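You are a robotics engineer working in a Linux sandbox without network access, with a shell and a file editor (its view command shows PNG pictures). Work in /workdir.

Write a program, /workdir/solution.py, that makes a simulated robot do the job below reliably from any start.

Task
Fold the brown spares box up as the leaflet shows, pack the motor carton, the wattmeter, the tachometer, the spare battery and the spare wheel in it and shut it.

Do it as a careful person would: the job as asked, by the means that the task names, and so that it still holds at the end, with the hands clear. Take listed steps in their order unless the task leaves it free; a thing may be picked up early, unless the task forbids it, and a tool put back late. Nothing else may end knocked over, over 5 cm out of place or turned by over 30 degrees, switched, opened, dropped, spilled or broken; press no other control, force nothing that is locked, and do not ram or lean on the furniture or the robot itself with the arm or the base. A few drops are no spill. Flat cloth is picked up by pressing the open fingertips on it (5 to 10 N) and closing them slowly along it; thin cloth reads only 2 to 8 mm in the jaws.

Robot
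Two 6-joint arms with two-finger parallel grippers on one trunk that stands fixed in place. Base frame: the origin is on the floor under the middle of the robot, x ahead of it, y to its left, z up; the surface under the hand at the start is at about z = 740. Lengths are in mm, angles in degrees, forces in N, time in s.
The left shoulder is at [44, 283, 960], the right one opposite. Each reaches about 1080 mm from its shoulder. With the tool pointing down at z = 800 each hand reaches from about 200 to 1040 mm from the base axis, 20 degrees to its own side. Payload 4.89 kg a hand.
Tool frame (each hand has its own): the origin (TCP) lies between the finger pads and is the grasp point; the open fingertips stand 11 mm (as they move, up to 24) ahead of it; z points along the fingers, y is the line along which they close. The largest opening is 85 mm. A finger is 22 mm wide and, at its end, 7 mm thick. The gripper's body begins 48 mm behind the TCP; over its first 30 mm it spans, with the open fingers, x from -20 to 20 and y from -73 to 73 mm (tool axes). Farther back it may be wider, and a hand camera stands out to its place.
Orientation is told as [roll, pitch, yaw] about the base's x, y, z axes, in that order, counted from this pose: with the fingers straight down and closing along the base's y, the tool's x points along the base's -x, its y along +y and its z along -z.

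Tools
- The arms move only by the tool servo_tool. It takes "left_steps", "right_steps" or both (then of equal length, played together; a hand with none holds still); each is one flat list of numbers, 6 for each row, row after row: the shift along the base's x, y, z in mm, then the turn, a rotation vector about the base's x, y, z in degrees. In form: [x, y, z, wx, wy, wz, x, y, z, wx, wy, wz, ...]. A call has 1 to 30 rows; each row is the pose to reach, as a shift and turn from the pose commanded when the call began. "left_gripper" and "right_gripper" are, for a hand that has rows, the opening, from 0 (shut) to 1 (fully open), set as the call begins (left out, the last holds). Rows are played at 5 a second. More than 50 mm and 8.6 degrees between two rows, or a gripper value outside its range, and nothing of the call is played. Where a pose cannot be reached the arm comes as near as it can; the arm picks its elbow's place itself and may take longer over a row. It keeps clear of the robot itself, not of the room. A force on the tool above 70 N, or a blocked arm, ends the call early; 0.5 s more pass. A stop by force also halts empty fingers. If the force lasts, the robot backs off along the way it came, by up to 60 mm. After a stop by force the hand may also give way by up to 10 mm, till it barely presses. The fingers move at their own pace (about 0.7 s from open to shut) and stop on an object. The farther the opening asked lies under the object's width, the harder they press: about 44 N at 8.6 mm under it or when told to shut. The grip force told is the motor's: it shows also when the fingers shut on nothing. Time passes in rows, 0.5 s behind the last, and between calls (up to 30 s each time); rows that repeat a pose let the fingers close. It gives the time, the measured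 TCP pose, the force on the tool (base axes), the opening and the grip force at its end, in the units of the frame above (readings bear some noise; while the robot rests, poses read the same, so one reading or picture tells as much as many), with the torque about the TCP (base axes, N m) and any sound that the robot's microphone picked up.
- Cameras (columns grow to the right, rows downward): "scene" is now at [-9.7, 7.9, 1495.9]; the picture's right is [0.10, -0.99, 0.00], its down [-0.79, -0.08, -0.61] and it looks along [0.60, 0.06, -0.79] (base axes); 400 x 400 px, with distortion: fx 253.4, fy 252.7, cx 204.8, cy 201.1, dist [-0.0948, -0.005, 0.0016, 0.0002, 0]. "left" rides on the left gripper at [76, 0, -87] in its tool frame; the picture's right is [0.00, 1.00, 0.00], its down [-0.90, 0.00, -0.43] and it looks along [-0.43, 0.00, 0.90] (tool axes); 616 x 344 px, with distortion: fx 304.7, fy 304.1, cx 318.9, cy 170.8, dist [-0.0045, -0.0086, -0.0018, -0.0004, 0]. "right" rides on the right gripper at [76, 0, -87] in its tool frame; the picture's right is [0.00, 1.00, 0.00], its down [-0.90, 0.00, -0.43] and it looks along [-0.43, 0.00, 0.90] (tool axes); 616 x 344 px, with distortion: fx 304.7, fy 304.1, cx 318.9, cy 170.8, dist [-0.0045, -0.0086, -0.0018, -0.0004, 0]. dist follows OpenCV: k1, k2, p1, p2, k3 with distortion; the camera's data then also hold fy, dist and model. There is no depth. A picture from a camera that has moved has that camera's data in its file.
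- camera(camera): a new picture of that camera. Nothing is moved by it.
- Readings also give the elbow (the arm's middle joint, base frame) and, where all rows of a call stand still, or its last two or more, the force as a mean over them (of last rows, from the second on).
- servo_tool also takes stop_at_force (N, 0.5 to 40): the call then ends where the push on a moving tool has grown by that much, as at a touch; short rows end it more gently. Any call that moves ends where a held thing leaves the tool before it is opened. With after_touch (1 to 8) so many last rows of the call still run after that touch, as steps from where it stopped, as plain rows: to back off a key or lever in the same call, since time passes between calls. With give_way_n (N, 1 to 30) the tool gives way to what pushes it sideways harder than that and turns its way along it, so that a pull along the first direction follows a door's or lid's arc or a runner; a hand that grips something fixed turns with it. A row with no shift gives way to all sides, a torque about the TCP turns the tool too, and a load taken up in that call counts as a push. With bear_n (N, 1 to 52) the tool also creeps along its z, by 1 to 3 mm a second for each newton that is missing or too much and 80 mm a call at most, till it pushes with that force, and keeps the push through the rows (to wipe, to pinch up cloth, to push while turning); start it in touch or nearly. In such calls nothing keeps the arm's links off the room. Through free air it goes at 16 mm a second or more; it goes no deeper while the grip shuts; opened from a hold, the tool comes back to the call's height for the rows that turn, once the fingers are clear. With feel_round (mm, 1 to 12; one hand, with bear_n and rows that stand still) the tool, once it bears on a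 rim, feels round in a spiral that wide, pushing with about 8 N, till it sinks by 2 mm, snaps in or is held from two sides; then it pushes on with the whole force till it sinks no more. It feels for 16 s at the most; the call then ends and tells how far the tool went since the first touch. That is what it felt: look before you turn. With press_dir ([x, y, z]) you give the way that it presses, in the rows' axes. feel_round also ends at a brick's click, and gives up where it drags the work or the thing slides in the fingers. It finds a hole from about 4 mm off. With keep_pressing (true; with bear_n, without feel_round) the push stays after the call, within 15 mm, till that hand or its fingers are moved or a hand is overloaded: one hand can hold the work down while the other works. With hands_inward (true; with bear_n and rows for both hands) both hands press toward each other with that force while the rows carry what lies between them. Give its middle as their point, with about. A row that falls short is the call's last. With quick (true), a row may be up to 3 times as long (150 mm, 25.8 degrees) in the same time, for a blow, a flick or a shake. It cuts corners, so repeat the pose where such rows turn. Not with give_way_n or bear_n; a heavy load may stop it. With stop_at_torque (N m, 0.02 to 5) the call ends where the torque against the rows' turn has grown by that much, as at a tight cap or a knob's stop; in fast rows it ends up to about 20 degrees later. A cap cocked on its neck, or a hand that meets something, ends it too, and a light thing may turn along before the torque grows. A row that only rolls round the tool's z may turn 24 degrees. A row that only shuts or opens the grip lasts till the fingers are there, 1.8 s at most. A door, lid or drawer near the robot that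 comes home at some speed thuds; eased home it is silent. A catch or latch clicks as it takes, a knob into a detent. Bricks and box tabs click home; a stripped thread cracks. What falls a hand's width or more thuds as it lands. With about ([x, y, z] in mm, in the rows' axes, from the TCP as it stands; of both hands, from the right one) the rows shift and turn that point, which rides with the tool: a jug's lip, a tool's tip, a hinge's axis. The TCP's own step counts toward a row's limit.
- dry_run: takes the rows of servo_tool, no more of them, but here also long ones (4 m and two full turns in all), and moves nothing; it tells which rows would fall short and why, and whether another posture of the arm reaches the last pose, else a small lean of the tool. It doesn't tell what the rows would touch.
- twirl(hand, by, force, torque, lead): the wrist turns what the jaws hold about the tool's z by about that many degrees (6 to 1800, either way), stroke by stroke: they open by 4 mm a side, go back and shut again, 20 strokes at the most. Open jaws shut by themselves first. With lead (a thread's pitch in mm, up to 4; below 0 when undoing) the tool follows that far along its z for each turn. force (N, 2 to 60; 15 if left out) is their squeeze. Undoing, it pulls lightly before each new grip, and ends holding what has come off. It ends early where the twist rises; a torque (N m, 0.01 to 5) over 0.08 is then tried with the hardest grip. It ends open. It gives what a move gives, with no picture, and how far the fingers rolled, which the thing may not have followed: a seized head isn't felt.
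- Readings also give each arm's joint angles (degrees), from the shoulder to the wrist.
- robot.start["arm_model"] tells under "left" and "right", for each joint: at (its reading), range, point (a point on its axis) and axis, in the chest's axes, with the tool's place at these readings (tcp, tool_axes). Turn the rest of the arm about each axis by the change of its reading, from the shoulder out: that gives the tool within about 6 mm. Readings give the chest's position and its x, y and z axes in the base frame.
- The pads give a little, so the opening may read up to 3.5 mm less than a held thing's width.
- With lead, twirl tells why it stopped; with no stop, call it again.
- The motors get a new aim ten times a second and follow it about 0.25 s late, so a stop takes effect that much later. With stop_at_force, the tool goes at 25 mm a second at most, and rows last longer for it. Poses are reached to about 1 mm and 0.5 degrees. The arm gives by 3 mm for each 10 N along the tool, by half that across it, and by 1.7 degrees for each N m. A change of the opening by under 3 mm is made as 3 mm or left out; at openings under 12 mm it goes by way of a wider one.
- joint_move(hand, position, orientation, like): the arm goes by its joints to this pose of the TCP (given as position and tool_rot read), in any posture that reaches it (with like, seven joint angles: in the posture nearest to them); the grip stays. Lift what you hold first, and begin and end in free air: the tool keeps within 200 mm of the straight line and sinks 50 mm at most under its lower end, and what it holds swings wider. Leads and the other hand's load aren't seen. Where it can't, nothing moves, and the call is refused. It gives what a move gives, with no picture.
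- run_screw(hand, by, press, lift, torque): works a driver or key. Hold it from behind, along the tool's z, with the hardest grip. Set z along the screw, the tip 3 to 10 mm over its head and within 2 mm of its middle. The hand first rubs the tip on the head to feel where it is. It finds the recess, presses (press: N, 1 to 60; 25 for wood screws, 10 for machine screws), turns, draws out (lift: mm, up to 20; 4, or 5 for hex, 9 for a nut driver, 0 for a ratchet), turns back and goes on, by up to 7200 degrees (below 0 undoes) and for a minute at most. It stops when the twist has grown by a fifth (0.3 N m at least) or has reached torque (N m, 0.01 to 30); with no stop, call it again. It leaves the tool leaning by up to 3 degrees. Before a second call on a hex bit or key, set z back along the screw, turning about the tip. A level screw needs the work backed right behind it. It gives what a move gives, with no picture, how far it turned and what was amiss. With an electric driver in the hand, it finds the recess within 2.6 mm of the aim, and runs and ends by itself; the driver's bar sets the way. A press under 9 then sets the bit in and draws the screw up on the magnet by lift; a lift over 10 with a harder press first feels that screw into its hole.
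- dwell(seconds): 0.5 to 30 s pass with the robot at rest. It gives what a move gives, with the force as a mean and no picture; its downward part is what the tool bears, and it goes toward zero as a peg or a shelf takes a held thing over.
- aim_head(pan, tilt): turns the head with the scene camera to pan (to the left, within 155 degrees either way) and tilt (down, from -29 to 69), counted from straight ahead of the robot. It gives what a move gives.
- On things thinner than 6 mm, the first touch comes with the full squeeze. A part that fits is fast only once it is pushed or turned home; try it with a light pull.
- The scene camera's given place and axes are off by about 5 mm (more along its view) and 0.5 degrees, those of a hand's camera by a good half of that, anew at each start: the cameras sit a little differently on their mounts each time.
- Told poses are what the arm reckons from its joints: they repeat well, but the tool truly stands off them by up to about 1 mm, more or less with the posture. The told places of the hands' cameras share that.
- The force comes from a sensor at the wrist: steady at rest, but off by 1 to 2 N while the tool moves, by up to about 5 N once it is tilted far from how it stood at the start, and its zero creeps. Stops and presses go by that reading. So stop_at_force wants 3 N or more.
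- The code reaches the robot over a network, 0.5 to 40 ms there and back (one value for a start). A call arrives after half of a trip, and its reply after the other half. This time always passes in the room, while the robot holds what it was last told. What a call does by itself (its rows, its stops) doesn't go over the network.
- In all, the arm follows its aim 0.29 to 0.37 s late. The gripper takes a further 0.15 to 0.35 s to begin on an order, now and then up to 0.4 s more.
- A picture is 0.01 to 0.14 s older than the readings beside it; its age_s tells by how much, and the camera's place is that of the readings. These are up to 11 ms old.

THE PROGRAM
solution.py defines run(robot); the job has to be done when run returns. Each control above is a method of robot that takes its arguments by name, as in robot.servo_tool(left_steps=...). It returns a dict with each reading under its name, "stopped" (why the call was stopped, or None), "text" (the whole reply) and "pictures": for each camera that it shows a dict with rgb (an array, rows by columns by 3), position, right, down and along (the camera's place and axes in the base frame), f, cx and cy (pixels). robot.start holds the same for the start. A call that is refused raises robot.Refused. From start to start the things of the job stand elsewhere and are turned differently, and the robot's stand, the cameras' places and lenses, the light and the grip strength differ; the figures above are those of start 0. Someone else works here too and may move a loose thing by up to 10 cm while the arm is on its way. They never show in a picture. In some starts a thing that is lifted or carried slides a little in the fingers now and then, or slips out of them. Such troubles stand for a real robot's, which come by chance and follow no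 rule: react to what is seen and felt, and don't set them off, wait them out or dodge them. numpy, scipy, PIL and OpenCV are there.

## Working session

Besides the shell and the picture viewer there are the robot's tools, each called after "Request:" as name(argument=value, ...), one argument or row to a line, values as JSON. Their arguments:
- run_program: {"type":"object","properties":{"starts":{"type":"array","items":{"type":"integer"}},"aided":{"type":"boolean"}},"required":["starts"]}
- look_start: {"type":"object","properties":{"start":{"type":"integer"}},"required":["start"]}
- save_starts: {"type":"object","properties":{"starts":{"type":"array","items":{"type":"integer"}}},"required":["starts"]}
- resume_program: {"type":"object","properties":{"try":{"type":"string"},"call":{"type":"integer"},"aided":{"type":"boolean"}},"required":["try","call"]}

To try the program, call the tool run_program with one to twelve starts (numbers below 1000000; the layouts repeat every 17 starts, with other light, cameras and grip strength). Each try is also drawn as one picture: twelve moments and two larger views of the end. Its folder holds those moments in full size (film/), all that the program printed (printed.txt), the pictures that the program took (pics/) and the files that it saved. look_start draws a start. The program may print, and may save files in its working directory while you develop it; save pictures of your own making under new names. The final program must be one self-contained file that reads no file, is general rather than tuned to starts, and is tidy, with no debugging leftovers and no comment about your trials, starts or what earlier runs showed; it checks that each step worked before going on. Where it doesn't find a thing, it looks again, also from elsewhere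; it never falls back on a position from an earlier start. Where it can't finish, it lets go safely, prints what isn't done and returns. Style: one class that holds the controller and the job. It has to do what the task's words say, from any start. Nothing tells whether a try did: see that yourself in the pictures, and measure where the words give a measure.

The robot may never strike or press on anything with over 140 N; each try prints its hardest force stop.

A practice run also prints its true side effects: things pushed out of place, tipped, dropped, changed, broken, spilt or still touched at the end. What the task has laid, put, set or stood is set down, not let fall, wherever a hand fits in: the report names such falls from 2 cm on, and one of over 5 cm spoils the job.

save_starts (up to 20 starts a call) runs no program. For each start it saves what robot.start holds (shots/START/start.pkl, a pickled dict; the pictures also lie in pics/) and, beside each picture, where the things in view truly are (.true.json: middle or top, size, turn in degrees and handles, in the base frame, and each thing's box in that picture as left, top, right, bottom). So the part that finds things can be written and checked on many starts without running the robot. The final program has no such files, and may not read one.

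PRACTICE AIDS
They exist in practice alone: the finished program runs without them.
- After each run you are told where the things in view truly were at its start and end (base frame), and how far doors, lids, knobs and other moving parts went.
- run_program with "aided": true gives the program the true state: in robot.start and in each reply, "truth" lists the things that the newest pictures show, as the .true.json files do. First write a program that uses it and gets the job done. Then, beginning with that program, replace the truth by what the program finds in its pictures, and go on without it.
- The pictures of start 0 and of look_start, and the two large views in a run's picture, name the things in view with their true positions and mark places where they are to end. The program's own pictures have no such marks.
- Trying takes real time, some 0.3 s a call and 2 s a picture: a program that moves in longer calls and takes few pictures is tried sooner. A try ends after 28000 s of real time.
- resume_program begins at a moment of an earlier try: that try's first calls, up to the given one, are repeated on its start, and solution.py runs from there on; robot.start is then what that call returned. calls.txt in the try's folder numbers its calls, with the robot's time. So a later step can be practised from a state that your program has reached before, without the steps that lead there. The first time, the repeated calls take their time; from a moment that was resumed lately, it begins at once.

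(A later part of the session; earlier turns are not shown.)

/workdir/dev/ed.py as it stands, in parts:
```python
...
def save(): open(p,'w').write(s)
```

```bash
cd /workdir && sed -n 420,860p solution.py
```

```text
                        self.gap(balls, box), self.room_gap(balls), (high[:, 2] - high[:, 3]).min() - spot[2] - 4)
            cost = costs[i] + max(10 - clear, 0) / 2
            if clear > 1 and cost < least:
                best, least = (tips[i], axes[i]), cost
        if best is None:
            raise RuntimeError("there is no room to hold the card down")
        return best

    def pin(self, hand, pose, force):
        """Holds the card down with the shut fingers till unpin."""
        tip, R = pose
        self.pinning = hand
        self.travel(hand, (tip + 7 * Z, R), 0)
        self.stay(hand, hold=5, bear_n=force, keep_pressing=True, press_dir=[0, 0, -1])
        if self.force(hand)[2] < force / 2 or abs(self.tip(hand)[2] - tip[2]) > 8:
            raise RuntimeError("the holding hand did not come to rest on the card")

    def unpin(self):
        if self.pinning:
            hand, self.pinning = self.pinning, None
            self.shift(hand, 95 * Z)

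    # ------------------------------------------------------------------ pictures

    def picture(self, camera, reply=None):
        pic = dict((reply or self.robot.camera(camera=camera))["pictures"][camera], camera=camera)
        rgb = cv2.GaussianBlur(pic["rgb"].astype(np.float32), (0, 0), 0.7)
        r, g, b = cv2.split(rgb)
        pic["red"] = r
        pic["hsv"] = cv2.cvtColor(rgb / 255, cv2.COLOR_RGB2HSV)
        pic["green"] = ((g > 1.15 * r + 3) & (g > 0.95 * b)).astype(np.float32)
        pic["card"] = ((r > 0.98 * g) & (r < 1.6 * g) & (g > 1.08 * b) & (b > 0.3 * r) & (r > 40)).astype(np.float32)
        return pic

    def picture_from(self, hand, tip, *angles):
        self.travel(hand, (vec(*tip), tool(*angles)), None if self.carrying and hand == self.scout else FULL)
        return self.picture(hand)

    def camera_pose(self, pic, mounts=None):
        mount = (mounts or self.mount)[pic["camera"]]
        axes = np.column_stack([pic["right"], pic["down"], pic["along"]])
        return pic["position"] + axes @ mount[:3], axes @ turn(mount[3:])

    def project(self, pic, points, mounts=None):
        eye, axes = self.camera_pose(pic, mounts)
        p = (points - eye) @ axes
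        depth = np.maximum(p[..., 2], 1.0)
        x, y = p[..., 0] / depth, p[..., 1] / depth
        k1, k2, p1, p2, k3 = pic["dist"]
        r2 = np.minimum(x * x + y * y, 2.0)
        s = 1 + r2 * (k1 + r2 * (k2 + r2 * k3))
        return np.stack([pic["cx"] + pic["f"] * (x * s + 2 * p1 * x * y + p2 * (r2 + 2 * x * x)),
                         pic["cy"] + pic["fy"] * (y * s + 2 * p2 * x * y + p1 * (r2 + 2 * y * y))], -1)

    def rays(self, pic, pixels):
        lens = np.array([[pic["f"], 0, pic["cx"]], [0, pic["fy"], pic["cy"]], [0, 0, 1]])
        flat = cv2.undistortPoints(pixels.reshape(-1, 1, 2).astype(float), lens, np.array(pic["dist"], float))
        eye, axes = self.camera_pose(pic)
        return eye, np.c_[flat[:, 0], np.ones(len(flat))] @ axes.T

    def onto_plane(self, pic, pixels, z):
        eye, rays = self.rays(pic, pixels)
        return eye + rays * ((z - eye[2]) / np.minimum(rays[:, 2], -0.01))[:, None]

    @staticmethod
    def sample(image, pixels):
        q = np.clip(pixels, -9, 9999).astype(np.float32).reshape(-1, pixels.shape[-2], 2)
        return cv2.remap(image, q, None, cv2.INTER_LINEAR).reshape(pixels.shape[:-1])

    def top_view(self, pics, xs, ys):
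        """Maps of card and of green board, seen from above; rows follow x."""
        grid = np.stack(np.meshgrid(xs, ys, [self.board_z], indexing="ij"), -1)[:, :, 0]
        pixels = [self.project(pic, grid) for pic in pics]
        return [np.max([self.sample(pic[kind], q) for pic, q in zip(pics, pixels)], 0) for kind in ("card", "green")]

    def match_blank(self, pics):
        """The likeliest place of the flat blank anywhere before the robot, and a score up to 2."""
        cell, half = 6.0, 72
        xs, ys = np.arange(-400, 1600, cell), np.arange(-1500, 1500, cell)
        card, green = self.top_view(pics, xs, ys)
        best = -np.inf, None
        for yaw in np.arange(-80, 81, 2.5):
            shape = np.zeros((2 * half + 1,) * 2, np.float32)
            for *_, corners in PANELS.values():
                corners = np.array(corners) @ turn(Z * yaw)[:2, :2].T / cell + half
                cv2.fillPoly(shape, [np.round(corners[:, ::-1]).astype(np.int32)], 1.0)
            ring = cv2.dilate(shape, cv2.getStructuringElement(cv2.MORPH_ELLIPSE, (9, 9))) - shape
            template = shape / shape.sum() - ring / ring.sum()
            scores = cv2.matchTemplate(card * (1 - green) - green, template, cv2.TM_CCORR)
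            _, score, _, (j, i) = cv2.minMaxLoc(scores)
            best = max(best, (score, (xs[i + half], ys[j + half], yaw)))
        return best[0], vec(*best[1])

    def measure_board(self, pics):
        xs, ys = (np.arange(c - 700, c + 700, 2.0) for c in self.place[:2])
        green = without_specks(self.top_view(pics, xs, ys)[1] > 0.5, 3)
        count, labels = cv2.connectedComponents(cv2.dilate(green, np.ones((15, 15))))
        i, j = np.nonzero(green & (labels == np.bincount(labels[green > 0], minlength=count).argmax()))
        middle, size, yaw = cv2.minAreaRect(np.c_[xs[i], ys[j]].astype(np.float32))
        yaw = self.place[2] + wrap(yaw + 90 * (size[0] > size[1]) - self.place[2], 180)
        self.board = vec(*middle, yaw), np.sort(size) / 2

    def cover(self, pic, place, angles):
        """The pixels that the box takes up in a picture."""
        cover = np.zeros(pic["red"].shape, np.float32)
        for name, (R, t) in self.panel_frames(angles).items():
            corners = np.array([(u, v, z) for u, v in PANELS[name][3] for z in (0, CARD)]) @ R.T + t
            pixels = np.clip(self.project(pic, self.to_world(corners, place)), -9999, 9999)
            cv2.fillConvexPoly(cover, cv2.convexHull(np.round(pixels).astype(np.int32)), 1.0)
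        return cover

    def silhouette(self, pic, place, angles):
        """Points of the box's outline in a picture: their panels, places on the blank, pixels and normals."""
        names, flat, pixels, normals = [], [], [], []
        for name, (R, t) in self.panel_frames(angles).items():
            def shown(points):
                return self.project(pic, self.to_world(points @ R.T + t, place))

            corners = np.c_[PANELS[name][3], np.zeros(len(PANELS[name][3]))]
            middle = shown(np.r_[corners, corners + CARD * Z]).mean(0)
            edges = [(a, b, int(np.linalg.norm(b - a) / 6)) for a, b in zip(corners, np.roll(corners, 1, 0))]
            points = np.concatenate([np.linspace(a, b, count + 2)[1:-1] for a, b, count in edges])
            ways = np.concatenate([np.tile(unit(b - a), (count, 1)) for a, b, count in edges])
            low, high = shown(points), shown(points + CARD * Z)
            normal = unit(shown(points + ways) - low) @ [[0, 1], [-1, 0]]
            normal *= np.sign((((low + high) / 2 - middle) * normal).sum(1, keepdims=True))
            top = ((high - low) * normal).sum(1, keepdims=True) > 0
            names += [name] * len(points)
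            flat.append(points + top * CARD * Z)
            pixels.append(np.where(top, high, low))
            normals.append(normal)
        flat, pixels, normals = map(np.concatenate, (flat, pixels, normals))
        beyond = pixels[:, None] + normals[:, None] * vec(2, 3, 4)[:, None]
        keep = ((pixels > 4).all(1) & (pixels < vec(*pic["red"].shape[::-1]) - 5).all(1)
                & (self.sample(self.cover(pic, place, angles), beyond).max(1) < 0.5))
        return np.array(names)[keep], flat[keep], pixels[keep], normals[keep]

    def folded(self, names, flat, angles):
        points = flat.copy()
        for name, (R, t) in self.panel_frames(angles).items():
            points[names == name] = flat[names == name] @ R.T + t
        return points

    def find_edges(self, pic, pixels, normals, reach):
        """Along each normal, the nearest step from card to green board, and whether there is one."""
        offsets = np.arange(-reach - 4, reach + 4.1, 0.5)
        line = pixels[:, None] + normals[:, None] * offsets[:, None]
        red, card, green = (self.sample(pic[kind], line) for kind in ("red", "card", "green"))
        drop = (red[:, 6:-10] - red[:, 10:-6]) * (card[:, 2:-14] > 0.5) * (green[:, 14:-2] > 0.5)
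        best = (drop * np.exp(-(offsets[8:-8] / (1.5 * reach)) ** 2)).argmax(1)
        rows = np.arange(len(best))
        window = red[rows[:, None], best[:, None] + np.arange(3, 14)]
        high, low = window[:, 0], window[:, -1]
        share = np.clip((window - low[:, None]) / np.maximum(high - low, 1)[:, None], 0, 1)
        offset = offsets[best + 3] + 0.5 * (share.sum(1) - 0.5)
        return pixels + normals * offset[:, None], (drop[rows, best] > 6) & (high > 1.25 * low)

    def fit_box(self, pics, doubt=6.0, cameras=(), reaches=(12, 6, 3)):
        """Fits the box's place, its loose creases and these cameras' mounts to the outline in the pictures."""
        loose = list(self.slack)

        def unpack(x):
            return (x[:3], dict(self.angles, **dict(zip(loose, x[3:]))),
                    dict(self.mount, **dict(zip(cameras, x[3 + len(loose):].reshape(-1, 6)))))

        def errors(x):
            place, angles, mounts = unpack(x)
            misses = [((self.project(pic, self.to_world(self.folded(names, flat, angles), place), mounts) - found)
                       * normals).sum(1) for pic, names, flat, found, normals in matches]
            misses = np.concatenate(misses + [np.zeros(0)]) / (reach / 4)
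            return np.r_[np.sign(misses) * np.sqrt(np.log1p(misses ** 2)) / 2, (x - prior) / spread]

        x = prior = np.concatenate([self.place, [self.angles[n] for n in loose]] + [self.mount[c] for c in cameras])
        spread = np.r_[doubt, doubt, doubt / 4, [self.slack[n] for n in loose], [2, 2, 4, 0.3, 0.3, 0.3] * len(cameras)]
        for reach in reaches:
            place, angles, self.mount = unpack(x)
            matches = []
            for pic in pics:
                names, flat, pixels, normals = self.silhouette(pic, place, angles)
                if len(names):
                    found, ok = self.find_edges(pic, pixels, normals, reach)
                    matches.append((pic, names[ok], flat[ok], found[ok], normals[ok]))
            x = least_squares(errors, x, x_scale=spread, max_nfev=8, ftol=1e-3).x
        self.place, self.angles, self.mount = unpack(x)

    def agreement(self, pic, inset=3):
        """How many outline points the picture bears out, and at how many it shows bare board this far inside."""
        _, _, pixels, normals = self.silhouette(pic, self.place, self.angles)
        if not len(pixels):
            return 0, 0
        found, ok = self.find_edges(pic, pixels, normals, 3)
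        inside = pixels[:, None] - normals[:, None] * vec(inset, inset + 2)[:, None]
        bare = self.sample(pic["green"], inside).min(1) > 0.5
        return (ok & (np.linalg.norm(found - pixels, axis=1) < 1.8)).sum(), bare.sum()

    def borne_out(self, pic, least=30):
        seen, bare = self.agreement(pic)
        return seen >= least and bare <= 0.2 * seen

    def search_box(self, pic):
        """Tries all places round the last known one, for a box that has been moved."""
        names, flat, _, normals = self.silhouette(pic, self.place, self.angles)
        if not len(names):
            return
        points, normals = self.folded(names, flat, self.angles)[::2], normals[::2]
        shifts = np.array(list(itertools.product(range(-120, 121, 6), range(-120, 121, 6), [0])))
        best = -1, None
        for yaw in np.arange(-30, 31, 2.0):
            pixels = self.project(pic, self.to_world(points, self.place + Z * yaw) + shifts[:, None])
            inside, outside = pixels - 6 * normals, pixels + 6 * normals
            scores = (self.sample(pic["card"], inside) * self.sample(pic["green"], outside)).sum(1)
            best = max(best, (scores.max(), tuple(self.place + shifts[scores.argmax()] + Z * yaw)))
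        self.place = vec(*best[1])

    def survey(self, hand, views=None):
        """Finds the box anew from above."""
        views = views or [((-60, -55 + 35 * SIDE_OF[hand], 220), 0), ((0, 60, 220), -90), ((-30, -120, 300), 0)]
        place, angles = self.place, self.angles
        for view in views:
            pic = self.picture_from(hand, *view)
            for wide in (False, True):
                if wide:
                    self.search_box(pic)
                self.fit_box([pic], 10)
                if self.borne_out(pic):
                    return pic
                self.place, self.angles = place, angles
        raise RuntimeError("the box is not to be seen as it should be")

    def confirm(self, hand):
        """A last close look before a touch: takes up a small creep and tells a larger move."""
        pic = self.picture(hand)
        self.fit_box([pic], 0.7, reaches=(5, 3))
        seen, bare = self.agreement(pic, 10)
        if bare > 8 + 0.5 * seen:
            raise RuntimeError("the box has moved")

    def check_folded(self, hand, rests, v):
        """Looks, from over this v, whether the board shows where these panels lay before they were folded."""
        self.angles.update(rests)
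        self.slack.update(dict.fromkeys(rests, 4))
        pic = self.survey(hand, [((0, v, 220), -90 if v > 0 else 90), ((-30, v, 260), 0)])
        taken = cv2.dilate(self.cover(pic, self.place, self.angles), np.ones((9, 9)))
        for name in rests:
            rows, columns = np.nonzero(self.cover(pic, self.place, {**self.angles, name: 0}) > taken)
            if len(rows):
                on_board = self.board_margin(self.onto_plane(pic, np.c_[columns, rows], self.board_z)) > 8
                card, green = (pic[kind][rows, columns][on_board].sum() for kind in ("card", "green"))
                if card > green / 2 + 40:
                    raise RuntimeError(f"the {name} does not stand")
            if self.angles[name] < rests[name] - 10:
                raise RuntimeError(f"the {name} has sprung back too far")

    def find_spare(self, pic, name, floor=None):
        """Where a spare lies (x, y, yaw), from the patch of its colour that has its size; None if not seen."""
        (low, high), least, (length, width, height), *_ = SPARES[name]
        hue, saturation, value = cv2.split(pic["hsv"])
        in_hue = (hue - low) % 360 < high - low
        mask = in_hue & (saturation > least) & (value > 0.12)
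        nearby = cv2.dilate(value * mask, np.ones((7, 7)))
        glare = (nearby > 0) & (value > np.maximum(1.05 * nearby, 0.65)) & (in_hue | (saturation < 0.12))
        mask = cv2.morphologyEx(without_specks(mask | glare, 3), cv2.MORPH_CLOSE, np.ones((7, 7)))
        is_wheel = length == width
        corners = np.array(list(itertools.product((-length / 2, length / 2), (-width / 2, width / 2), (0, -height))))
        corners[:, 2] *= not is_wheel
        best, least_misfit = None, 32 if name in self.tumbled else 14
        for contour in cv2.findContours(mask, cv2.RETR_EXTERNAL, cv2.CHAIN_APPROX_SIMPLE)[0]:
            hull = cv2.convexHull(contour)[:, 0]
            if cv2.contourArea(hull) < 120 or hull.min() < 1 or (hull > vec(*mask.shape[::-1]) - 2).any():
                continue
            middle = self.onto_plane(pic, hull, self.board_z + height).mean(0)
            if not self.near_board(middle):
                continue
            top = (floor or self.floor_under(middle)) + height
            seen = self.onto_plane(pic, hull, top)
            (x, y), size, yaw = cv2.minAreaRect(seen[:, :2].astype(np.float32))
            yaw += 90 * (size[0] < size[1])
            axes, middle = turn(Z * yaw), vec(x, y, top)
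            for _ in range(3):
                model = self.onto_plane(pic, self.project(pic, corners @ axes.T + middle), top) @ axes
                misses = np.array([(seen @ axes).min(0) - model.min(0), (seen @ axes).max(0) - model.max(0)])
                middle = middle + axes @ misses.mean(0)
            misfit = np.abs(misses[1] - misses[0]).max()
            if is_wheel:
                tyre = middle + 19 * np.array([[cos(a), sin(a), 0] for a in range(0, 360, 30)])
                misfit += 30 * (np.median(self.sample(saturation * value, self.project(pic, tyre))) > 0.1)
            if misfit < least_misfit:
                best, least_misfit = vec(*middle[:2], yaw), misfit
        return best

    def near_board(self, point):
        """Whether a world point is on the board or on the table round it; like things on the shelves are no spares."""
        middle, (half_width, half_length) = self.board
        u, v, _ = self.to_box(point, middle)
        return -30 - half_width < u < half_width + 140 and abs(v) < half_length + 65

    def floor_under(self, point):
        """The height of what a spare rests on there: the box's base, the board or the table."""
        if (np.abs(self.to_box(point)[:2]) < 95).all():
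            return self.board_z + CARD
        return self.board_z - BOARD * (self.board_margin(point) < -12)

    def note_spares(self, pic):
        found = {name: self.find_spare(pic, name) for name in SPARES}
        found = {name: place for name, place in found.items()
                 if place is not None and np.linalg.norm((place - self.spares.get(name, place))[:2]) < 130}
        self.spares.update(found)
        return found

    # ------------------------------------------------------------------ getting to know the bench

    def find_blank(self):
        pics = [self.picture(camera, self.robot.start) for camera in self.robot.start["pictures"]]
        score, self.place = self.match_blank(pics)
        pan, tilt = self.state["head pan, tilt"]
        for swing in (0, 35, -35):
            if score > 1.0:
                return
            for hand in HANDS:
                aside = self.to_box(self.shoulder[hand] + vec(380, 0, 120)), self.pose_of(*self.home[hand])[1]
                self.move(hand, [aside], step=45, hold=1)
            self.state = self.robot.aim_head(pan=pan + swing, tilt=tilt)
            pics += [self.picture("scene")]
            score, self.place = self.match_blank(pics[3:])
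        if score <= 1.0:
            raise RuntimeError("the blank is not to be seen")

    def study_bench(self):
        """Finds the blank, the board and the spares, and learns how the hands' cameras sit."""
        self.mount = {camera: np.zeros(6) for camera in self.mount}
        self.find_blank()
        first = self.picture_from("right", vec(-60, -90, 220))
        self.search_box(first)
        self.fit_box([first], 10)
        pics = [first] + [self.picture_from("right", tip, twist) for tip, twist in (
            (vec(0, -250, 190), 90), (vec(-60, -330, 150), 0), (vec(-60, 60, 110), 0), (vec(0, 20, 190), -90))]
        self.travel("right", (vec(0, 0, CARD + 25), DOWN), 0)
        if not self.move("right", [(vec(0, 0, -12), DOWN)], step=3, stop_at_force=4):
            raise RuntimeError("the blank was not felt")
        felt = self.tip("right")[2] - CARD
        self.board_z += felt if abs(felt) > 3 else 0
        self.shift("right", 90 * Z)
        views = [(vec(-40, 60, 190), 0), (vec(0, 60, 190), -90), (vec(30, 290, 190), -90), (vec(20, 290, 200), 0)]
        if self.strain("left", [(tip, tool(twist)) for tip, twist in views]) > 10:
            self.scout, views = "right", views[2:]
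        pics += [self.picture_from(self.scout, tip, twist) for tip, twist in views]
        self.fit_box(pics, 20, cameras=HANDS)
        if not all(self.borne_out(pic) for pic in pics[:2] + pics[4:5]):
            raise RuntimeError("the pictures do not agree on the blank's place")
        self.measure_board(pics)
        for pic in pics[-2:]:
            self.note_spares(pic)

    def bright_discs(self, pic):
        """Rays to the round patches of a picture that are as bright as a bulb."""
        light = pic["hsv"][..., 2] * (1 - pic["hsv"][..., 1])
        mask = without_specks(light > 0.9 * np.percentile(light, 99.9), 5)
        discs = []
        for contour in cv2.findContours(mask, cv2.RETR_EXTERNAL, cv2.CHAIN_APPROX_NONE)[0]:
            middle, radius = cv2.minEnclosingCircle(contour)
            if radius > 8 and cv2.contourArea(contour) > 0.7 * np.pi * radius ** 2:
                eye, rays = self.rays(pic, vec(*middle))
                discs.append((eye, unit(rays[0])))
        return discs

    def find_lamp(self, tries):
        """Looks from two places for a lamp that hangs over the spares' end of the bench."""
        middle, half = self.board
        corner = self.to_box(self.to_world(vec(*half, 0) + 70 * V, middle))
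        sightings = []
        for tip in (vec(-100, 220, 200), vec(50, 220, 200)):
            way = unit((corner - tip) * vec(1, 1, 0))
            twist = np.degrees(np.arctan2(way[1], way[0]))
            sightings.append(self.bright_discs(self.picture_from(self.scout, tip, twist, 50 * way[1], -50 * way[0])))
        self.travel(self.scout, (vec(0, 150, 200), DOWN))
        for (eye_a, ray_a), (eye_b, ray_b) in itertools.product(*sightings):
            a, b = np.linalg.lstsq(np.c_[ray_a, -ray_b], eye_b - eye_a, rcond=None)[0]
            bulb = eye_a + a * ray_a
            if np.linalg.norm(bulb - eye_b - b * ray_b) < 12 and 200 < a < 700 and bulb[2] > self.board_z + 100:
                self.lamp = bulb - 15 * ray_a

    def learn_left_camera(self, tries):
        """Learns how the left camera sits, if the blank was out of that hand's reach at first."""
        if self.scout == "right":
            pics = [self.survey("right")] + [self.picture_from("left", tip, twist) for tip, twist in (
                (vec(-70, 40, 190), 0), (vec(-30, 100, 170), -90), (vec(-30, 190, 110), -90))]
            self.fit_box(pics, 2, cameras=["left"])

    # ------------------------------------------------------------------ folding

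    @staticmethod
    def crease(name):
        _, point, out, _ = PANELS[name]
        return vec(*point, 0), vec(*out, 0)

    @staticmethod
    def edge_tool(out, camera):
        """A tool whose fingers stand side by side along an edge; camera is +1 for outward, -1 for inward."""
        return np.column_stack([camera * out, np.cross(-Z, camera * out), -Z])

    def over_edge(self, crease, out, length, camera, opening=60, gap=7):
        R = turn(Z * 4) @ turn(-1.5 * out) @ self.edge_tool(out, camera)
        return holding(crease + out * (length + gap) + 10 * Z, R, vec(-camera * PAD, 0, finger_end(opening)))

    def lift_edge(self, hand, crease, out, length, camera, top, push, opening=60, gap=7):
        """Raises a flat panel: one finger presses on its edge and lifts it by friction, the other goes under."""
        R0 = self.edge_tool(out, camera)
        span = opening + 7
        first, second = (vec(-camera * PAD, -camera * s * span / 2, finger_end(opening)) for s in (1, -1))

        def axes(yaw, roll):
            return turn(Z * yaw) @ turn(out * roll) @ R0

        tip, R = self.over_edge(crease, out, length, camera, opening, gap)
        self.move(hand, [(tip, R)])
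        edge = self.to_world(crease + out * length + np.cross(Z, out) * span / 2)
        self.move(hand, [(tip - 2 * out - 16 * Z, R)], step=2, stop_at_force=3)
        height = (self.aim(hand)[0] + R @ first)[2]
        if height > 2.2:
            raise RuntimeError("the finger came down on something")
        if height < -2 and self.board_margin(edge) > -12:       # it went down beside the board: step onto its rim
            steps = (2, 7.5), (6, 7.5), (6, 9)
            self.move(hand, [(tip - inward * out - down * Z, R) for inward, down in steps], hold=1)
        if gap > 7:
            self.move(hand, [(self.aim(hand)[0] - (gap - 7) * out, R)], step=6, hold=1)
        self.stay(hand, hold=10, bear_n=push, press_dir=(turn(Z * self.place[2]) @ -out).tolist())
        start = self.aim(hand)[0] + R @ first
        if (start - crease) @ out > length + 5:
            raise RuntimeError("the finger met something short of the edge")
        if (start - crease) @ out < length - 9:
            return      # the panel stood ajar, so the finger is behind it already

        def arc(a):
            return start + length * (out * (cos(a) - 1) + Z * sin(a))

        rise = 8.5
        over, roll = np.degrees(np.arcsin(rise / length)), np.degrees(rise / span) - 1.5
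        path = [holding(arc(over * k) - 0.7 * k * out, axes(4, (roll + 1.5) * k - 1.5), first)
                for k in np.linspace(0, 1, 7)[1:]]
        path += [holding(arc(over) - 0.7 * out, axes(yaw, roll), first) for yaw in (3, 2, 1, 0, -0.5)]
        under = path[-1][0] + path[-1][1] @ second
```

```bash
cd /workdir; python3 - <<'E'
from PIL import Image, ImageDraw
import glob
runs=sorted(glob.glob('runs/059_*')+glob.glob('runs/060_*'))
W,H=426,240
im=Image.new('RGB',(W*3,H*4))
for k,r in enumerate(runs):
    p=sorted(glob.glob(r+'/pics/*.png'))[-1]
    a=Image.open(p).convert('RGB').resize((W,H))
    ImageDraw.Draw(a).text((4,4),r[5:]+' '+p.split('/')[-1],fill=(255,255,0))
    im.paste(a,(W*(k%3),H*(k//3)))
im.save('pics/m.png')
E
```

```text
(no output)
```

View /workdir/pics/m.png

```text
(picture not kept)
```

```bash
cd /workdir && sed -n 860,1240p solution.py
```

```text
        under = path[-1][0] + path[-1][1] @ second
        path += [holding(under, axes(yaw, roll), second) for yaw in (-2, -4, -6)]

        def carry(a0, a1):
            return [holding(under + arc(a) - arc(over), axes(-6, roll), second) for a in np.linspace(a0, a1, 7)[1:]]

        self.move(hand, path + carry(over, min(22, top)), hold=1)
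        if self.force(hand) @ out < 2.5:
            raise RuntimeError("the edge slipped off the finger")
        if top > 22:
            self.move(hand, carry(22, top))

    def overfold_poses(self, crease, out, length, camera, angles):
        """The fingers' flanks push the panel's outer face to these angles."""
        R, flank, r = self.edge_tool(out, camera), vec(-camera * PAD, 0, finger_end(60)), 0.72 * length
        points = [out * (length * cos(a) + 1.5) + Z * min(length * sin(a) - 8, r) if a <= 90 else
                  out * (r * cos(a) + 1.5 * sin(a)) + Z * (r * sin(a) + 1.5 - 1.5 * cos(a)) for a in angles]
        return [holding(crease + p, R, flank) for p in points]

    def hold_for(self, worker, work, opening, spot, region, force, sweep=(), lean=20):
        """Brings the worker to the first of its poses and the other hand down on the card."""
        box = np.concatenate([self.box_balls()] + [self.box_balls(**state) for state in sweep])
        pose = self.plan_pin(OTHER[worker], spot, region, self.hand_balls(worker, work, opening), box, lean)
        self.travel(worker, work[0], opening)
        self.pin(OTHER[worker], pose, force)
        self.confirm(worker)

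    def fold_panel(self, name, along, length, camera, most, rest, spot, region, force, tries):
        """Stands up a side, a wing or the flap. It is folded too far and held, as it springs back."""
        crease, out = self.crease(name)
        crease = crease + along * V
        self.survey("right")
        arc = self.overfold_poses(crease, out, length, camera, np.linspace(55, most, 12))
        work = [self.over_edge(crease, out, length, camera)] + arc[::2] + arc[-1:]
        sweep = [{name: a} for a in (45, 90, 125, most)]
        self.hold_for("right", work, 60, spot, region, force, sweep, lean=25 if "side" in name else 20)
        self.lift_edge("right", crease, out, length, camera, 45, 11 + 1.5 * tries)
        self.move("right", arc, hold=25)
        self.move("right", self.overfold_poses(crease, out, length, camera, np.linspace(most, 50, 6)[1:]))
        self.angles[name] = rest
        self.shift("right", 8 * out)
        self.unpin()
        for ear in PANELS:
            if PANELS[ear][0] == name:
                self.angles[ear], self.slack[ear] = -10, 5
        self.check_folded("right", {name: rest}, -60 if "side" in name else -290)

    def fold_side(self, name, tries):
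        near = name == "near side"
        spot = vec(35 if near else -30, 65, CARD)
        region = ((0, 70) if near else (-70, 0), (20, 85))
        self.fold_panel(name, -25, 54, 1 if near else -1, 152, 85, spot, region, 28, tries)

    @staticmethod
    def ear_poses(su, sv, angles):
        poses = []
        for a in angles:
            along, behind = sv * V * cos(a) - su * U * sin(a), su * U * cos(a) + sv * V * sin(a)
            standoff = PAD * abs(behind[0]) + 9 * abs(behind[1]) + 1.5
            poses.append((vec(su * 96, sv * 94.5, 22) + 41 * along + standoff * behind, DOWN))
        return poses

    def fold_ear(self, name, tries):
        su, sv = (-1 if "near" in name else 1), (1 if "front" in name else -1)
        arc = self.ear_poses(su, sv, np.linspace(0, 150, 14))
        work = [(arc[0][0] + su * 24 * U, DOWN)] + arc[::3]
        hand = min(HANDS[::sv], key=lambda h: max(self.strain(h, work), 4))
        self.survey(self.scout if hand == "left" else hand)
        spot = vec(0, -65 if hand == "left" else 30, CARD)
        self.hold_for(hand, work + [(tip + 65 * Z, R) for tip, R in work], 0, spot, ((-50, 60), (-70, 70)), 20)
        self.move(hand, arc, step=12, hold=15)
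        self.move(hand, self.ear_poses(su, sv, np.linspace(150, 50, 6)[1:]), step=20)
        self.angles[name] = 83
        self.shift(hand, 75 * Z)
        self.unpin()
        self.check_folded(self.scout if hand == "left" else hand, {name: 83}, 90 * sv)

    @staticmethod
    def roll_poses(way):
        """Pushing the front wall up, kinking its top inward, and turning about the finger that stays on it."""
        R = tool(-90)
        up = [holding(vec(0, v, z), R, vec(-PAD, 0, finger_end(44)))
              for v, z in ((175, 72), (150, 88), (125, 96), (98, 98), (85, 96))]
        kink = [holding(vec(0, v, z), R, vec(-PAD, 0, finger_end(54)))
                for v, z in ((85, 96), (72, 90), (60, 80), (53, 70), (49, 62))]
        inner = vec(0, -27 * way, finger_end(54))
        a, b = kink[-1][0] + R @ inner, vec(-33 * way, 49, 62)
        swing = [holding(a + (b - a) * k, tool(90 * k * way - 90), inner) for k in np.linspace(0, 1, 13)[1:]]
        return up, kink, swing

    @staticmethod
    def astride(way, inner, outer, z):
        """The pose and opening that put the fingers' inner faces at these v, inside and outside the front wall."""
        opening = outer - inner
        return holding(vec(-33 * way, (inner + outer) / 2, z), tool(90 * way - 90), Z * finger_end(opening)), opening

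    @staticmethod
    def press_pose(way, pitch, z, u=-30):
        """The fingers astride the double wall, pitched along it so that the palm bears on its top."""
        return holding(vec(u * way, 92.3, z), tool(90 * way - 90, 0, pitch * way), vec(-PAD, 0, 0))

    def easier_way(self):
        """+1 if the hand had better turn its camera to the near side for the front wall, -1 for the far side."""
        return min((1, -1), key=lambda way: max(self.strain(
            "left", [self.press_pose(way, 0, 10), self.press_pose(way, PITCH, 30)]), -25))

    def fold_front_wall(self, tries):
        hand = "left"
        crease, out = self.crease("front wall")
        self.survey(self.scout)
        way = self.easier_way()
        up, kink, swing = self.roll_poses(way)
        gather = [holding(vec(-33 * way, v, z), tool(90 * way - 90, -lean), vec(0, way * 27, finger_end(54)))
                  for v, z, lean in ((190, 30, 42), (125, 30, 42), (102, 36, 35), (100, 45, 0))]
        creased = self.angles["front wall"] > 25
        work = gather if creased else [self.over_edge(crease, out, 112.5, 1, 44)] + up[::2] + kink[::2] + swing[::3]
        pressing = [self.astride(way, 55, 100, 35)[0], self.press_pose(way, 23, 16), self.press_pose(way, PITCH, 10)]
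        self.hold_for(hand, work + pressing, 54, vec(0, -50, CARD), ((-40, 70), (-80, -20)), 25)
        if creased:
            self.move(hand, gather, step=8)
        else:
            self.stay(hand, 44)
            self.lift_edge(hand, crease, out, 112.5, 1, 45, 8 + 1.5 * tries, opening=44)
            self.move(hand, up, step=12)
            self.move(hand, kink, 54, step=6, hold=1)
            if self.force(hand)[2] < 2.5:
                raise RuntimeError("the front wall did not come up")
            self.angles.update({"front wall": 89.5, "wall top": 85, "inner wall": 95})
            self.move(hand, swing)
        self.roll_in(hand, way, 16 if creased else 0)
        self.lock_tabs(hand, way)
        for name, angle in (("near side", 89), ("far side", 89), ("near front ear", 90), ("far front ear", 90)):
            self.angles[name] = angle
            self.slack.pop(name, None)
        self.move(hand, [self.press_pose(way, 20, 65), self.press_pose(way, 0, 85)])
        self.shift(hand, 10 * Z)
        self.unpin()

    def roll_in(self, hand, way, first_slope, radius=38):
        """The inner finger follows the inner wall down its arc. The ears hold it up for a while, then give way."""
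        for slope in range(first_slope, 81, 8):
            reached = np.degrees(np.arcsin(np.clip((57 - self.tip(hand)[2]) / radius, -1, 1)))
            ahead = min(slope, reached + 22)
            z = max(57 - radius * sin(slope) + 1.5 * cos(slope), self.tip(hand)[2] - 22)
            outer = np.interp(slope, (8, 30), (108, 99.5))
            pose, opening = self.astride(way, 90.5 - radius * cos(ahead) - 1.5 * sin(ahead), outer, z)
            self.move(hand, [pose], opening, step=4, hold=1)
        if self.opening(hand) > 45:
            self.stay(hand, 75)
            raise RuntimeError("the inner wall did not roll in")

    def lock_tabs(self, hand, way):
        """A light pinch brings the tabs over their slots, the palm presses them in, and a loose grip seats them."""
        self.clicks = 0
        self.move(hand, [self.press_pose(way, 0, 12), self.press_pose(way, 0, 16)], 11, hold=1)
        for u, pinch in ((-30, 6), (-10, 7), (-45, 5), (-20, 3)):
            self.move(hand, [self.press_pose(way, PITCH - 7, z, u) for z in (16, 7)], hold=2)
            for opening, force in ((pinch, 46), (14.5, 36)):
                self.stay(hand, opening, hold=4)
                for z in range(2, -24, -5):
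                    self.move(hand, [self.press_pose(way, PITCH, z, u)], step=4, spin=2, hold=1)
                    if self.force(hand)[2] > force:
                        break
                self.move(hand, [self.press_pose(way, PITCH, 8, u)], step=8)
            self.move(hand, [self.press_pose(way, PITCH, 24, u)], hold=1)
            if self.clicks >= 2:
                self.move(hand, [self.press_pose(way, PITCH, 30, u)], 40, hold=3)
                return
        raise RuntimeError("the tabs did not click home")

    def under_lid(self, angle, lean, overlap, length):
        """The fingers' flanks under the lid's far edge, with the lid and the back wall at this angle."""
        edge = self.crease("back wall")[0] + length * (Z * sin(angle) - V * cos(angle))
        return holding(edge, tool(-90, lean), vec(PAD, 0, finger_end(60) - overlap))

    def raise_lid(self, length, most, seconds, gap, spot, region, tries):
        """Lifts the lid by its far edge, carries it up with the back wall, and lets it sink back gently."""
        crease, out = self.crease("back wall")
        self.survey("right")
        start = np.degrees(29 / length)
        under = [self.under_lid(start + a, lean, overlap, length - 1.5)
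                 for a, lean, overlap in ((1, 15, 11), (2, 30, 12), (3, 50, 13), (5, 50, 22))]
        arc = [self.under_lid(a, lean, 28, length - 1.5) for a, lean in (
            (20, 50), (30, 50), (40, 50), (50, 45), (60, 38), (70, 30), (80, 25), (90, 20), (most, 18))]
        work = [self.over_edge(crease, out, length, -1, gap=gap)] + arc[::2]
        self.hold_for("right", work, 60, spot, region, 25, [{"back_wall": a} for a in (60, 80, most + 3)])
        self.lift_edge("right", crease, out, length, -1, start, 8.5 + 1.5 * tries, gap=gap)
        self.move("right", under, step=10)
        self.move("right", arc, step=25, hold=int(5 * seconds))
        pic = self.picture("right")
        ground = self.project(pic, self.to_world(np.array(list(itertools.product(
            range(-70, 71, 10), range(-320, -189, 10), [0])), float)))
        raised = self.sample(pic["green"], ground).sum() > self.sample(pic["card"], ground).sum()
        self.move("right", arc[-2::-1], step=25)
        self.move("right", [(vec(0, -length - 115, 75), tool(-90, 22))], step=25)
        if not raised:
            raise RuntimeError("the lid did not come up")
        self.unpin()

    def fold_back_wall(self, tries):
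        self.raise_lid(281.5, 100, 1, 7, vec(0, -25, CARD), ((-30, 60), (-40, 30)), tries)
        self.angles.update({"back wall": 30, "lid": 4})
        self.slack.update({"back wall": 10, "lid": 5})

    def lay_lid_back(self, tries):
        """The wings and the flap can only be creased against the board."""
        crease = self.crease("back wall")[0]
        arc = [(crease + vec(0, 10 * sin(a) - 205 * cos(a), 205 * sin(a) + CARD), tool(0, 20 * (1 - a / 70)))
               for a in range(70, -1, -10)]
        work = self.hand_balls("right", arc, 0)
        pose = self.plan_pin("left", vec(0, -25, CARD), ((-30, 60), (-40, 30)), work, self.box_balls())
        self.travel("right", arc[0], 0)
        self.pin("left", pose, 20)
        self.move("right", arc, step=25, hold=15)
        self.angles.update({"back wall": 1, "lid": 1.5})
        self.slack.update({"back wall": 1, "lid": 1.5})
        self.shift("right", vec(0, -15, 110))
        self.unpin()

    def fold_wing(self, name, tries):
        near = name == "near wing"
        spot = vec(10 if near else -10, -195, CARD)
        region = ((-15, 45) if near else (-55, 15), (-215, -180))
        self.fold_panel(name, -268, 45, 1 if near else -1, 163, 94, spot, region, 33, tries)

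    def fold_flap(self, tries):
        """The flap is left short of square, so that it bears on the front wall and keeps the lid shut."""
        self.fold_panel("flap", 0, 45, 1, 117, 68, vec(0, -235, CARD), ((-45, 45), (-245, -205)), 33, tries)

    def stand_lid_up(self, tries):
        self.raise_lid(237, 96, 4, 28, vec(0, -25, CARD), ((-30, 60), (-40, 30)), tries)
        self.angles.update({"back wall": 35, "lid": 7})
        self.slack.update({"back wall": 10, "lid": 5})
        self.survey(self.scout, TRAY_VIEWS)

    # ------------------------------------------------------------------ moving the box on the board

    def spare_outline(self, name):
        x, y, yaw = self.spares[name]
        marks = np.array(list(itertools.product((-1, -0.5, 0, 0.5, 1), (-1, 0, 1), [0])))
        return vec(x, y, self.board_z) + (marks * SPARES[name][3] / 2) @ turn(Z * yaw).T

    def zone_gap(self, points, place, zones):
        """How far each world point lies outside these zones of the box, there and on its way there."""
        gaps = []
        for share, count in ((1, None), (0.75, 2), (0.5, 2), (0.25, 2)):
            u, v, _ = self.to_box(points, self.place + (place - self.place) * share).T
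            gaps += [np.maximum.reduce([abs(u) - width, back - v, v - front]) for width, back, front in zones[:count]]
        return np.min(gaps, 0)

    def in_the_way(self, place, zones):
        return [name for name in self.spares
                if not self.is_inside(name) and self.zone_gap(self.spare_outline(name), place, zones).min() < 0]

    def trouble_at(self, place, needs):
        """How hard it would be for each hand to take its poses with the box at this place."""
        cost, spin = 0, turn(Z * (place[2] - self.place[2]))
        for hand, poses in needs.items():
            tips, axes = map(np.array, zip(*poses))
            poses = list(zip(self.to_box(self.to_world(tips, place)), spin @ axes))
            strains, room = self.strains(hand, poses), self.room_gap(self.hand_balls(hand, poses, 60))
            cost += (np.maximum(strains + 25, 0) ** 2).sum() + 1000 * (max(strains.max() - 4, 0) + max(4 - room, 0))
        for width, ends, weight in ((92, (-97, 97), 0.3), (110, (-350, -150), 10)):
            corners = np.array([(u, v, 0) for u in (-width, width) for v in ends])
            cost += weight * max(-self.board_margin(self.to_world(corners, place)).min(), 0) ** 2
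        wing = self.board_margin(self.to_world(vec(-133, -268, 0), place))
        cost += 500 * (-15 < wing < 5)                  # an edge flush with the board's is hard to catch
        return cost + (((place - self.place) * vec(1, 1, 20)) ** 2).sum() / 50

    def best_place(self, needs, zones):
        """The place on the board from which each hand reaches its poses with ease and few spares are in the way."""
        middle, half = self.board
        places = [vec(*self.to_world(vec(a, b, 0), middle)[:2], middle[2] + yaw) for yaw in (0, 9, 18, 27)
                  for a in np.arange(54 - half[0], 31, 12) for b in np.arange(390 - half[1], half[1] - 110, 15)]
        best = self.place
        least = self.trouble_at(best, needs) + 3000 * len(self.in_the_way(best, zones)) - 300
        costs = [self.trouble_at(place, needs) for place in places]
        for cost, place in sorted(zip(costs, places), key=lambda item: item[0]):
            if cost < least:
                cost += 3000 * len(self.in_the_way(place, zones))
                if cost < least:
                    best, least = place, cost
        return best

    def make_way(self, needs, zones):
        """Moves the box to where the next steps can be done; the first two zones are its own outline."""
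        self.station = needs, zones
        for name in SPARES:
            if name not in self.spares:
                self.look_for(name)
        place = self.best_place(needs, zones)
        for name in self.in_the_way(place, zones):
            self.set_aside(name, place, zones)
        if self.in_the_way(place, zones):
            raise RuntimeError("a spare is still in the way")
        if place is not self.place:
            self.slide_box(place)

    def set_aside(self, name, place, zones):
        """Lays a spare on a free part of the board, well clear of the box's way to this place."""
        middle, half = self.board
        spots = self.to_world(np.array(list(itertools.product(
            np.arange(60 - half[0], half[0] - 50, 10), np.arange(48 - half[1], half[1] - 48, 10), [0]))), middle)
        others = np.concatenate([self.spare_outline(other) for other in self.spares if other != name] + [[self.lamp]])
        free = np.minimum.reduce([self.zone_gap(spots, place, zones), cdist(spots, others).min(1) - 25,
                                  self.zone_gap(spots, self.place, zones[:2])])
        hand, (grip_height, pitch) = self.scout, self.pick_spare(name)
        R = pitched(middle[2] - self.place[2] - 90, pitch)
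        tips = self.to_box(spots)
        strains = self.strains(hand, [(tip, R) for tip in tips])
        away = np.linalg.norm(spots[:, :2] - place[:2], axis=1)
        tip = tips[np.argmax(np.minimum(free, 55) - np.maximum(strains, 0) + away / 50)]
        self.carry(name, (tip + (grip_height + 76) * Z, R))
        if self.lower(hand, tip + grip_height * Z, R) > 10:
            raise RuntimeError(f"the {name} found no room")
        self.let_go(hand)
        self.note_spares(self.picture(hand))
        self.seek_spare(name)

    def slide_box(self, place):
        """Takes the box by its near side and slides it over the board."""
        self.survey("right")
        R = tool(90)
        self.travel("right", (vec(-93, -25, 80), R), 50)
        self.confirm("right")
        if self.move("right", [(vec(-93, -25, 24), R)], step=8, stop_at_force=8):
            raise RuntimeError("the fingers did not get astride the side")
        self.move("right", [(vec(-91.5, -25, 24), R)], 0, hold=4)
        if not 1 < self.opening("right") < 9:
            self.stay("right", 40)
            raise RuntimeError("the side was not gripped")
        self.place = place
        self.make_room("right", [(vec(-91.5, -25, z), R) for z in (24, 100)], 40)
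        self.move("right", [(vec(-91.5, -25, 24), R)], step=15, spin=2, hold=1)
        self.stay("right", 40)
        self.shift("right", 70 * Z)

    def pin_need(self, point, lean):
        way = unit((self.to_box(self.shoulder["left"]) - point) * vec(1, 1, 0))
        return point, tool(0, -way[1] * lean, way[0] * lean)

    def make_way_for_far_side(self, tries):
        """The far side is folded where the box lies if it can be, as the box may overhang the board afterwards."""
        pose = vec(165, -25, 5), DOWN
        if (self.strain("right", [pose]) > -20 or not self.can_take("right", pose)
                or self.in_the_way(self.place, [(185, -90, 40)])):
            self.make_way_for_walls(tries)

    def make_way_for_walls(self, tries):
        way = self.easier_way()
        needs = {"right": [(vec(165, -25, 5), DOWN), (vec(133, -135, 22), DOWN), (vec(-133, -135, 22), DOWN),
                           (vec(0, -397, 5), tool(-90))],
                 "left": [(vec(0, 230, 5), tool(-90)), self.roll_poses(way)[1][2], self.press_pose(way, 0, 60),
                          self.press_pose(way, PITCH, 30), self.pin_need(vec(0, -25, 5), 20)]}
        needs[self.scout].append((vec(120, 125, 22), DOWN))
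        self.make_way(needs, [(150, -380, 160), (96, 0, 216), (45, 0, 250), (165, 0, 160)])

    def make_way_for_lid(self, tries):
        needs = {"right": [(vec(152, -268, 5), DOWN), (vec(-152, -268, 5), DOWN), (vec(0, -397, 5), tool(90)),
                           (vec(0, -397, 5), tool(-90)), (vec(0, -370, 12), tool(-90, 50))],
                 "left": [self.pin_need(vec(0, -215, 5), 18 if self.scout == "left" else 45),
                          self.tuck_pose(84, 59, 8), self.tuck_pose(100, 18, 32), self.tuck_pose(125, 62, 20)]}
        needs[self.scout].append((vec(35, -49, 5), tool(-90)))
        self.make_way(needs, [(100, -380, 106), (140, -330, -150), (170, -420, -150)])

    # ------------------------------------------------------------------ packing

    def spare_in_box(self, name):
        x, y, yaw = self.spares[name]
        return self.to_box(vec(x, y, self.board_z)), yaw - self.place[2]

    def is_inside(self, name):
        return name in self.spares and (np.abs(self.spare_in_box(name)[0][:2]) < 90).all()

    def look_for(self, name):
        """Looks for a spare over the spares' end of the board, in the box, and then over all of the board."""
        middle, _ = self.board
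        spots = [self.to_box(self.to_world(vec(u, v, 220), middle))
                 for u, v in ((0, 300), (110, 300), (-90, 370), (30, 450), (0, -330), (0, 120), (0, -100), (120, 120))]
        for tip in spots[:1] + [vec(0, 80, 220)] + spots[1:]:
            able = [hand for hand in (self.scout, OTHER[self.scout]) if self.can_take(hand, (tip, tool(-90)))]
```

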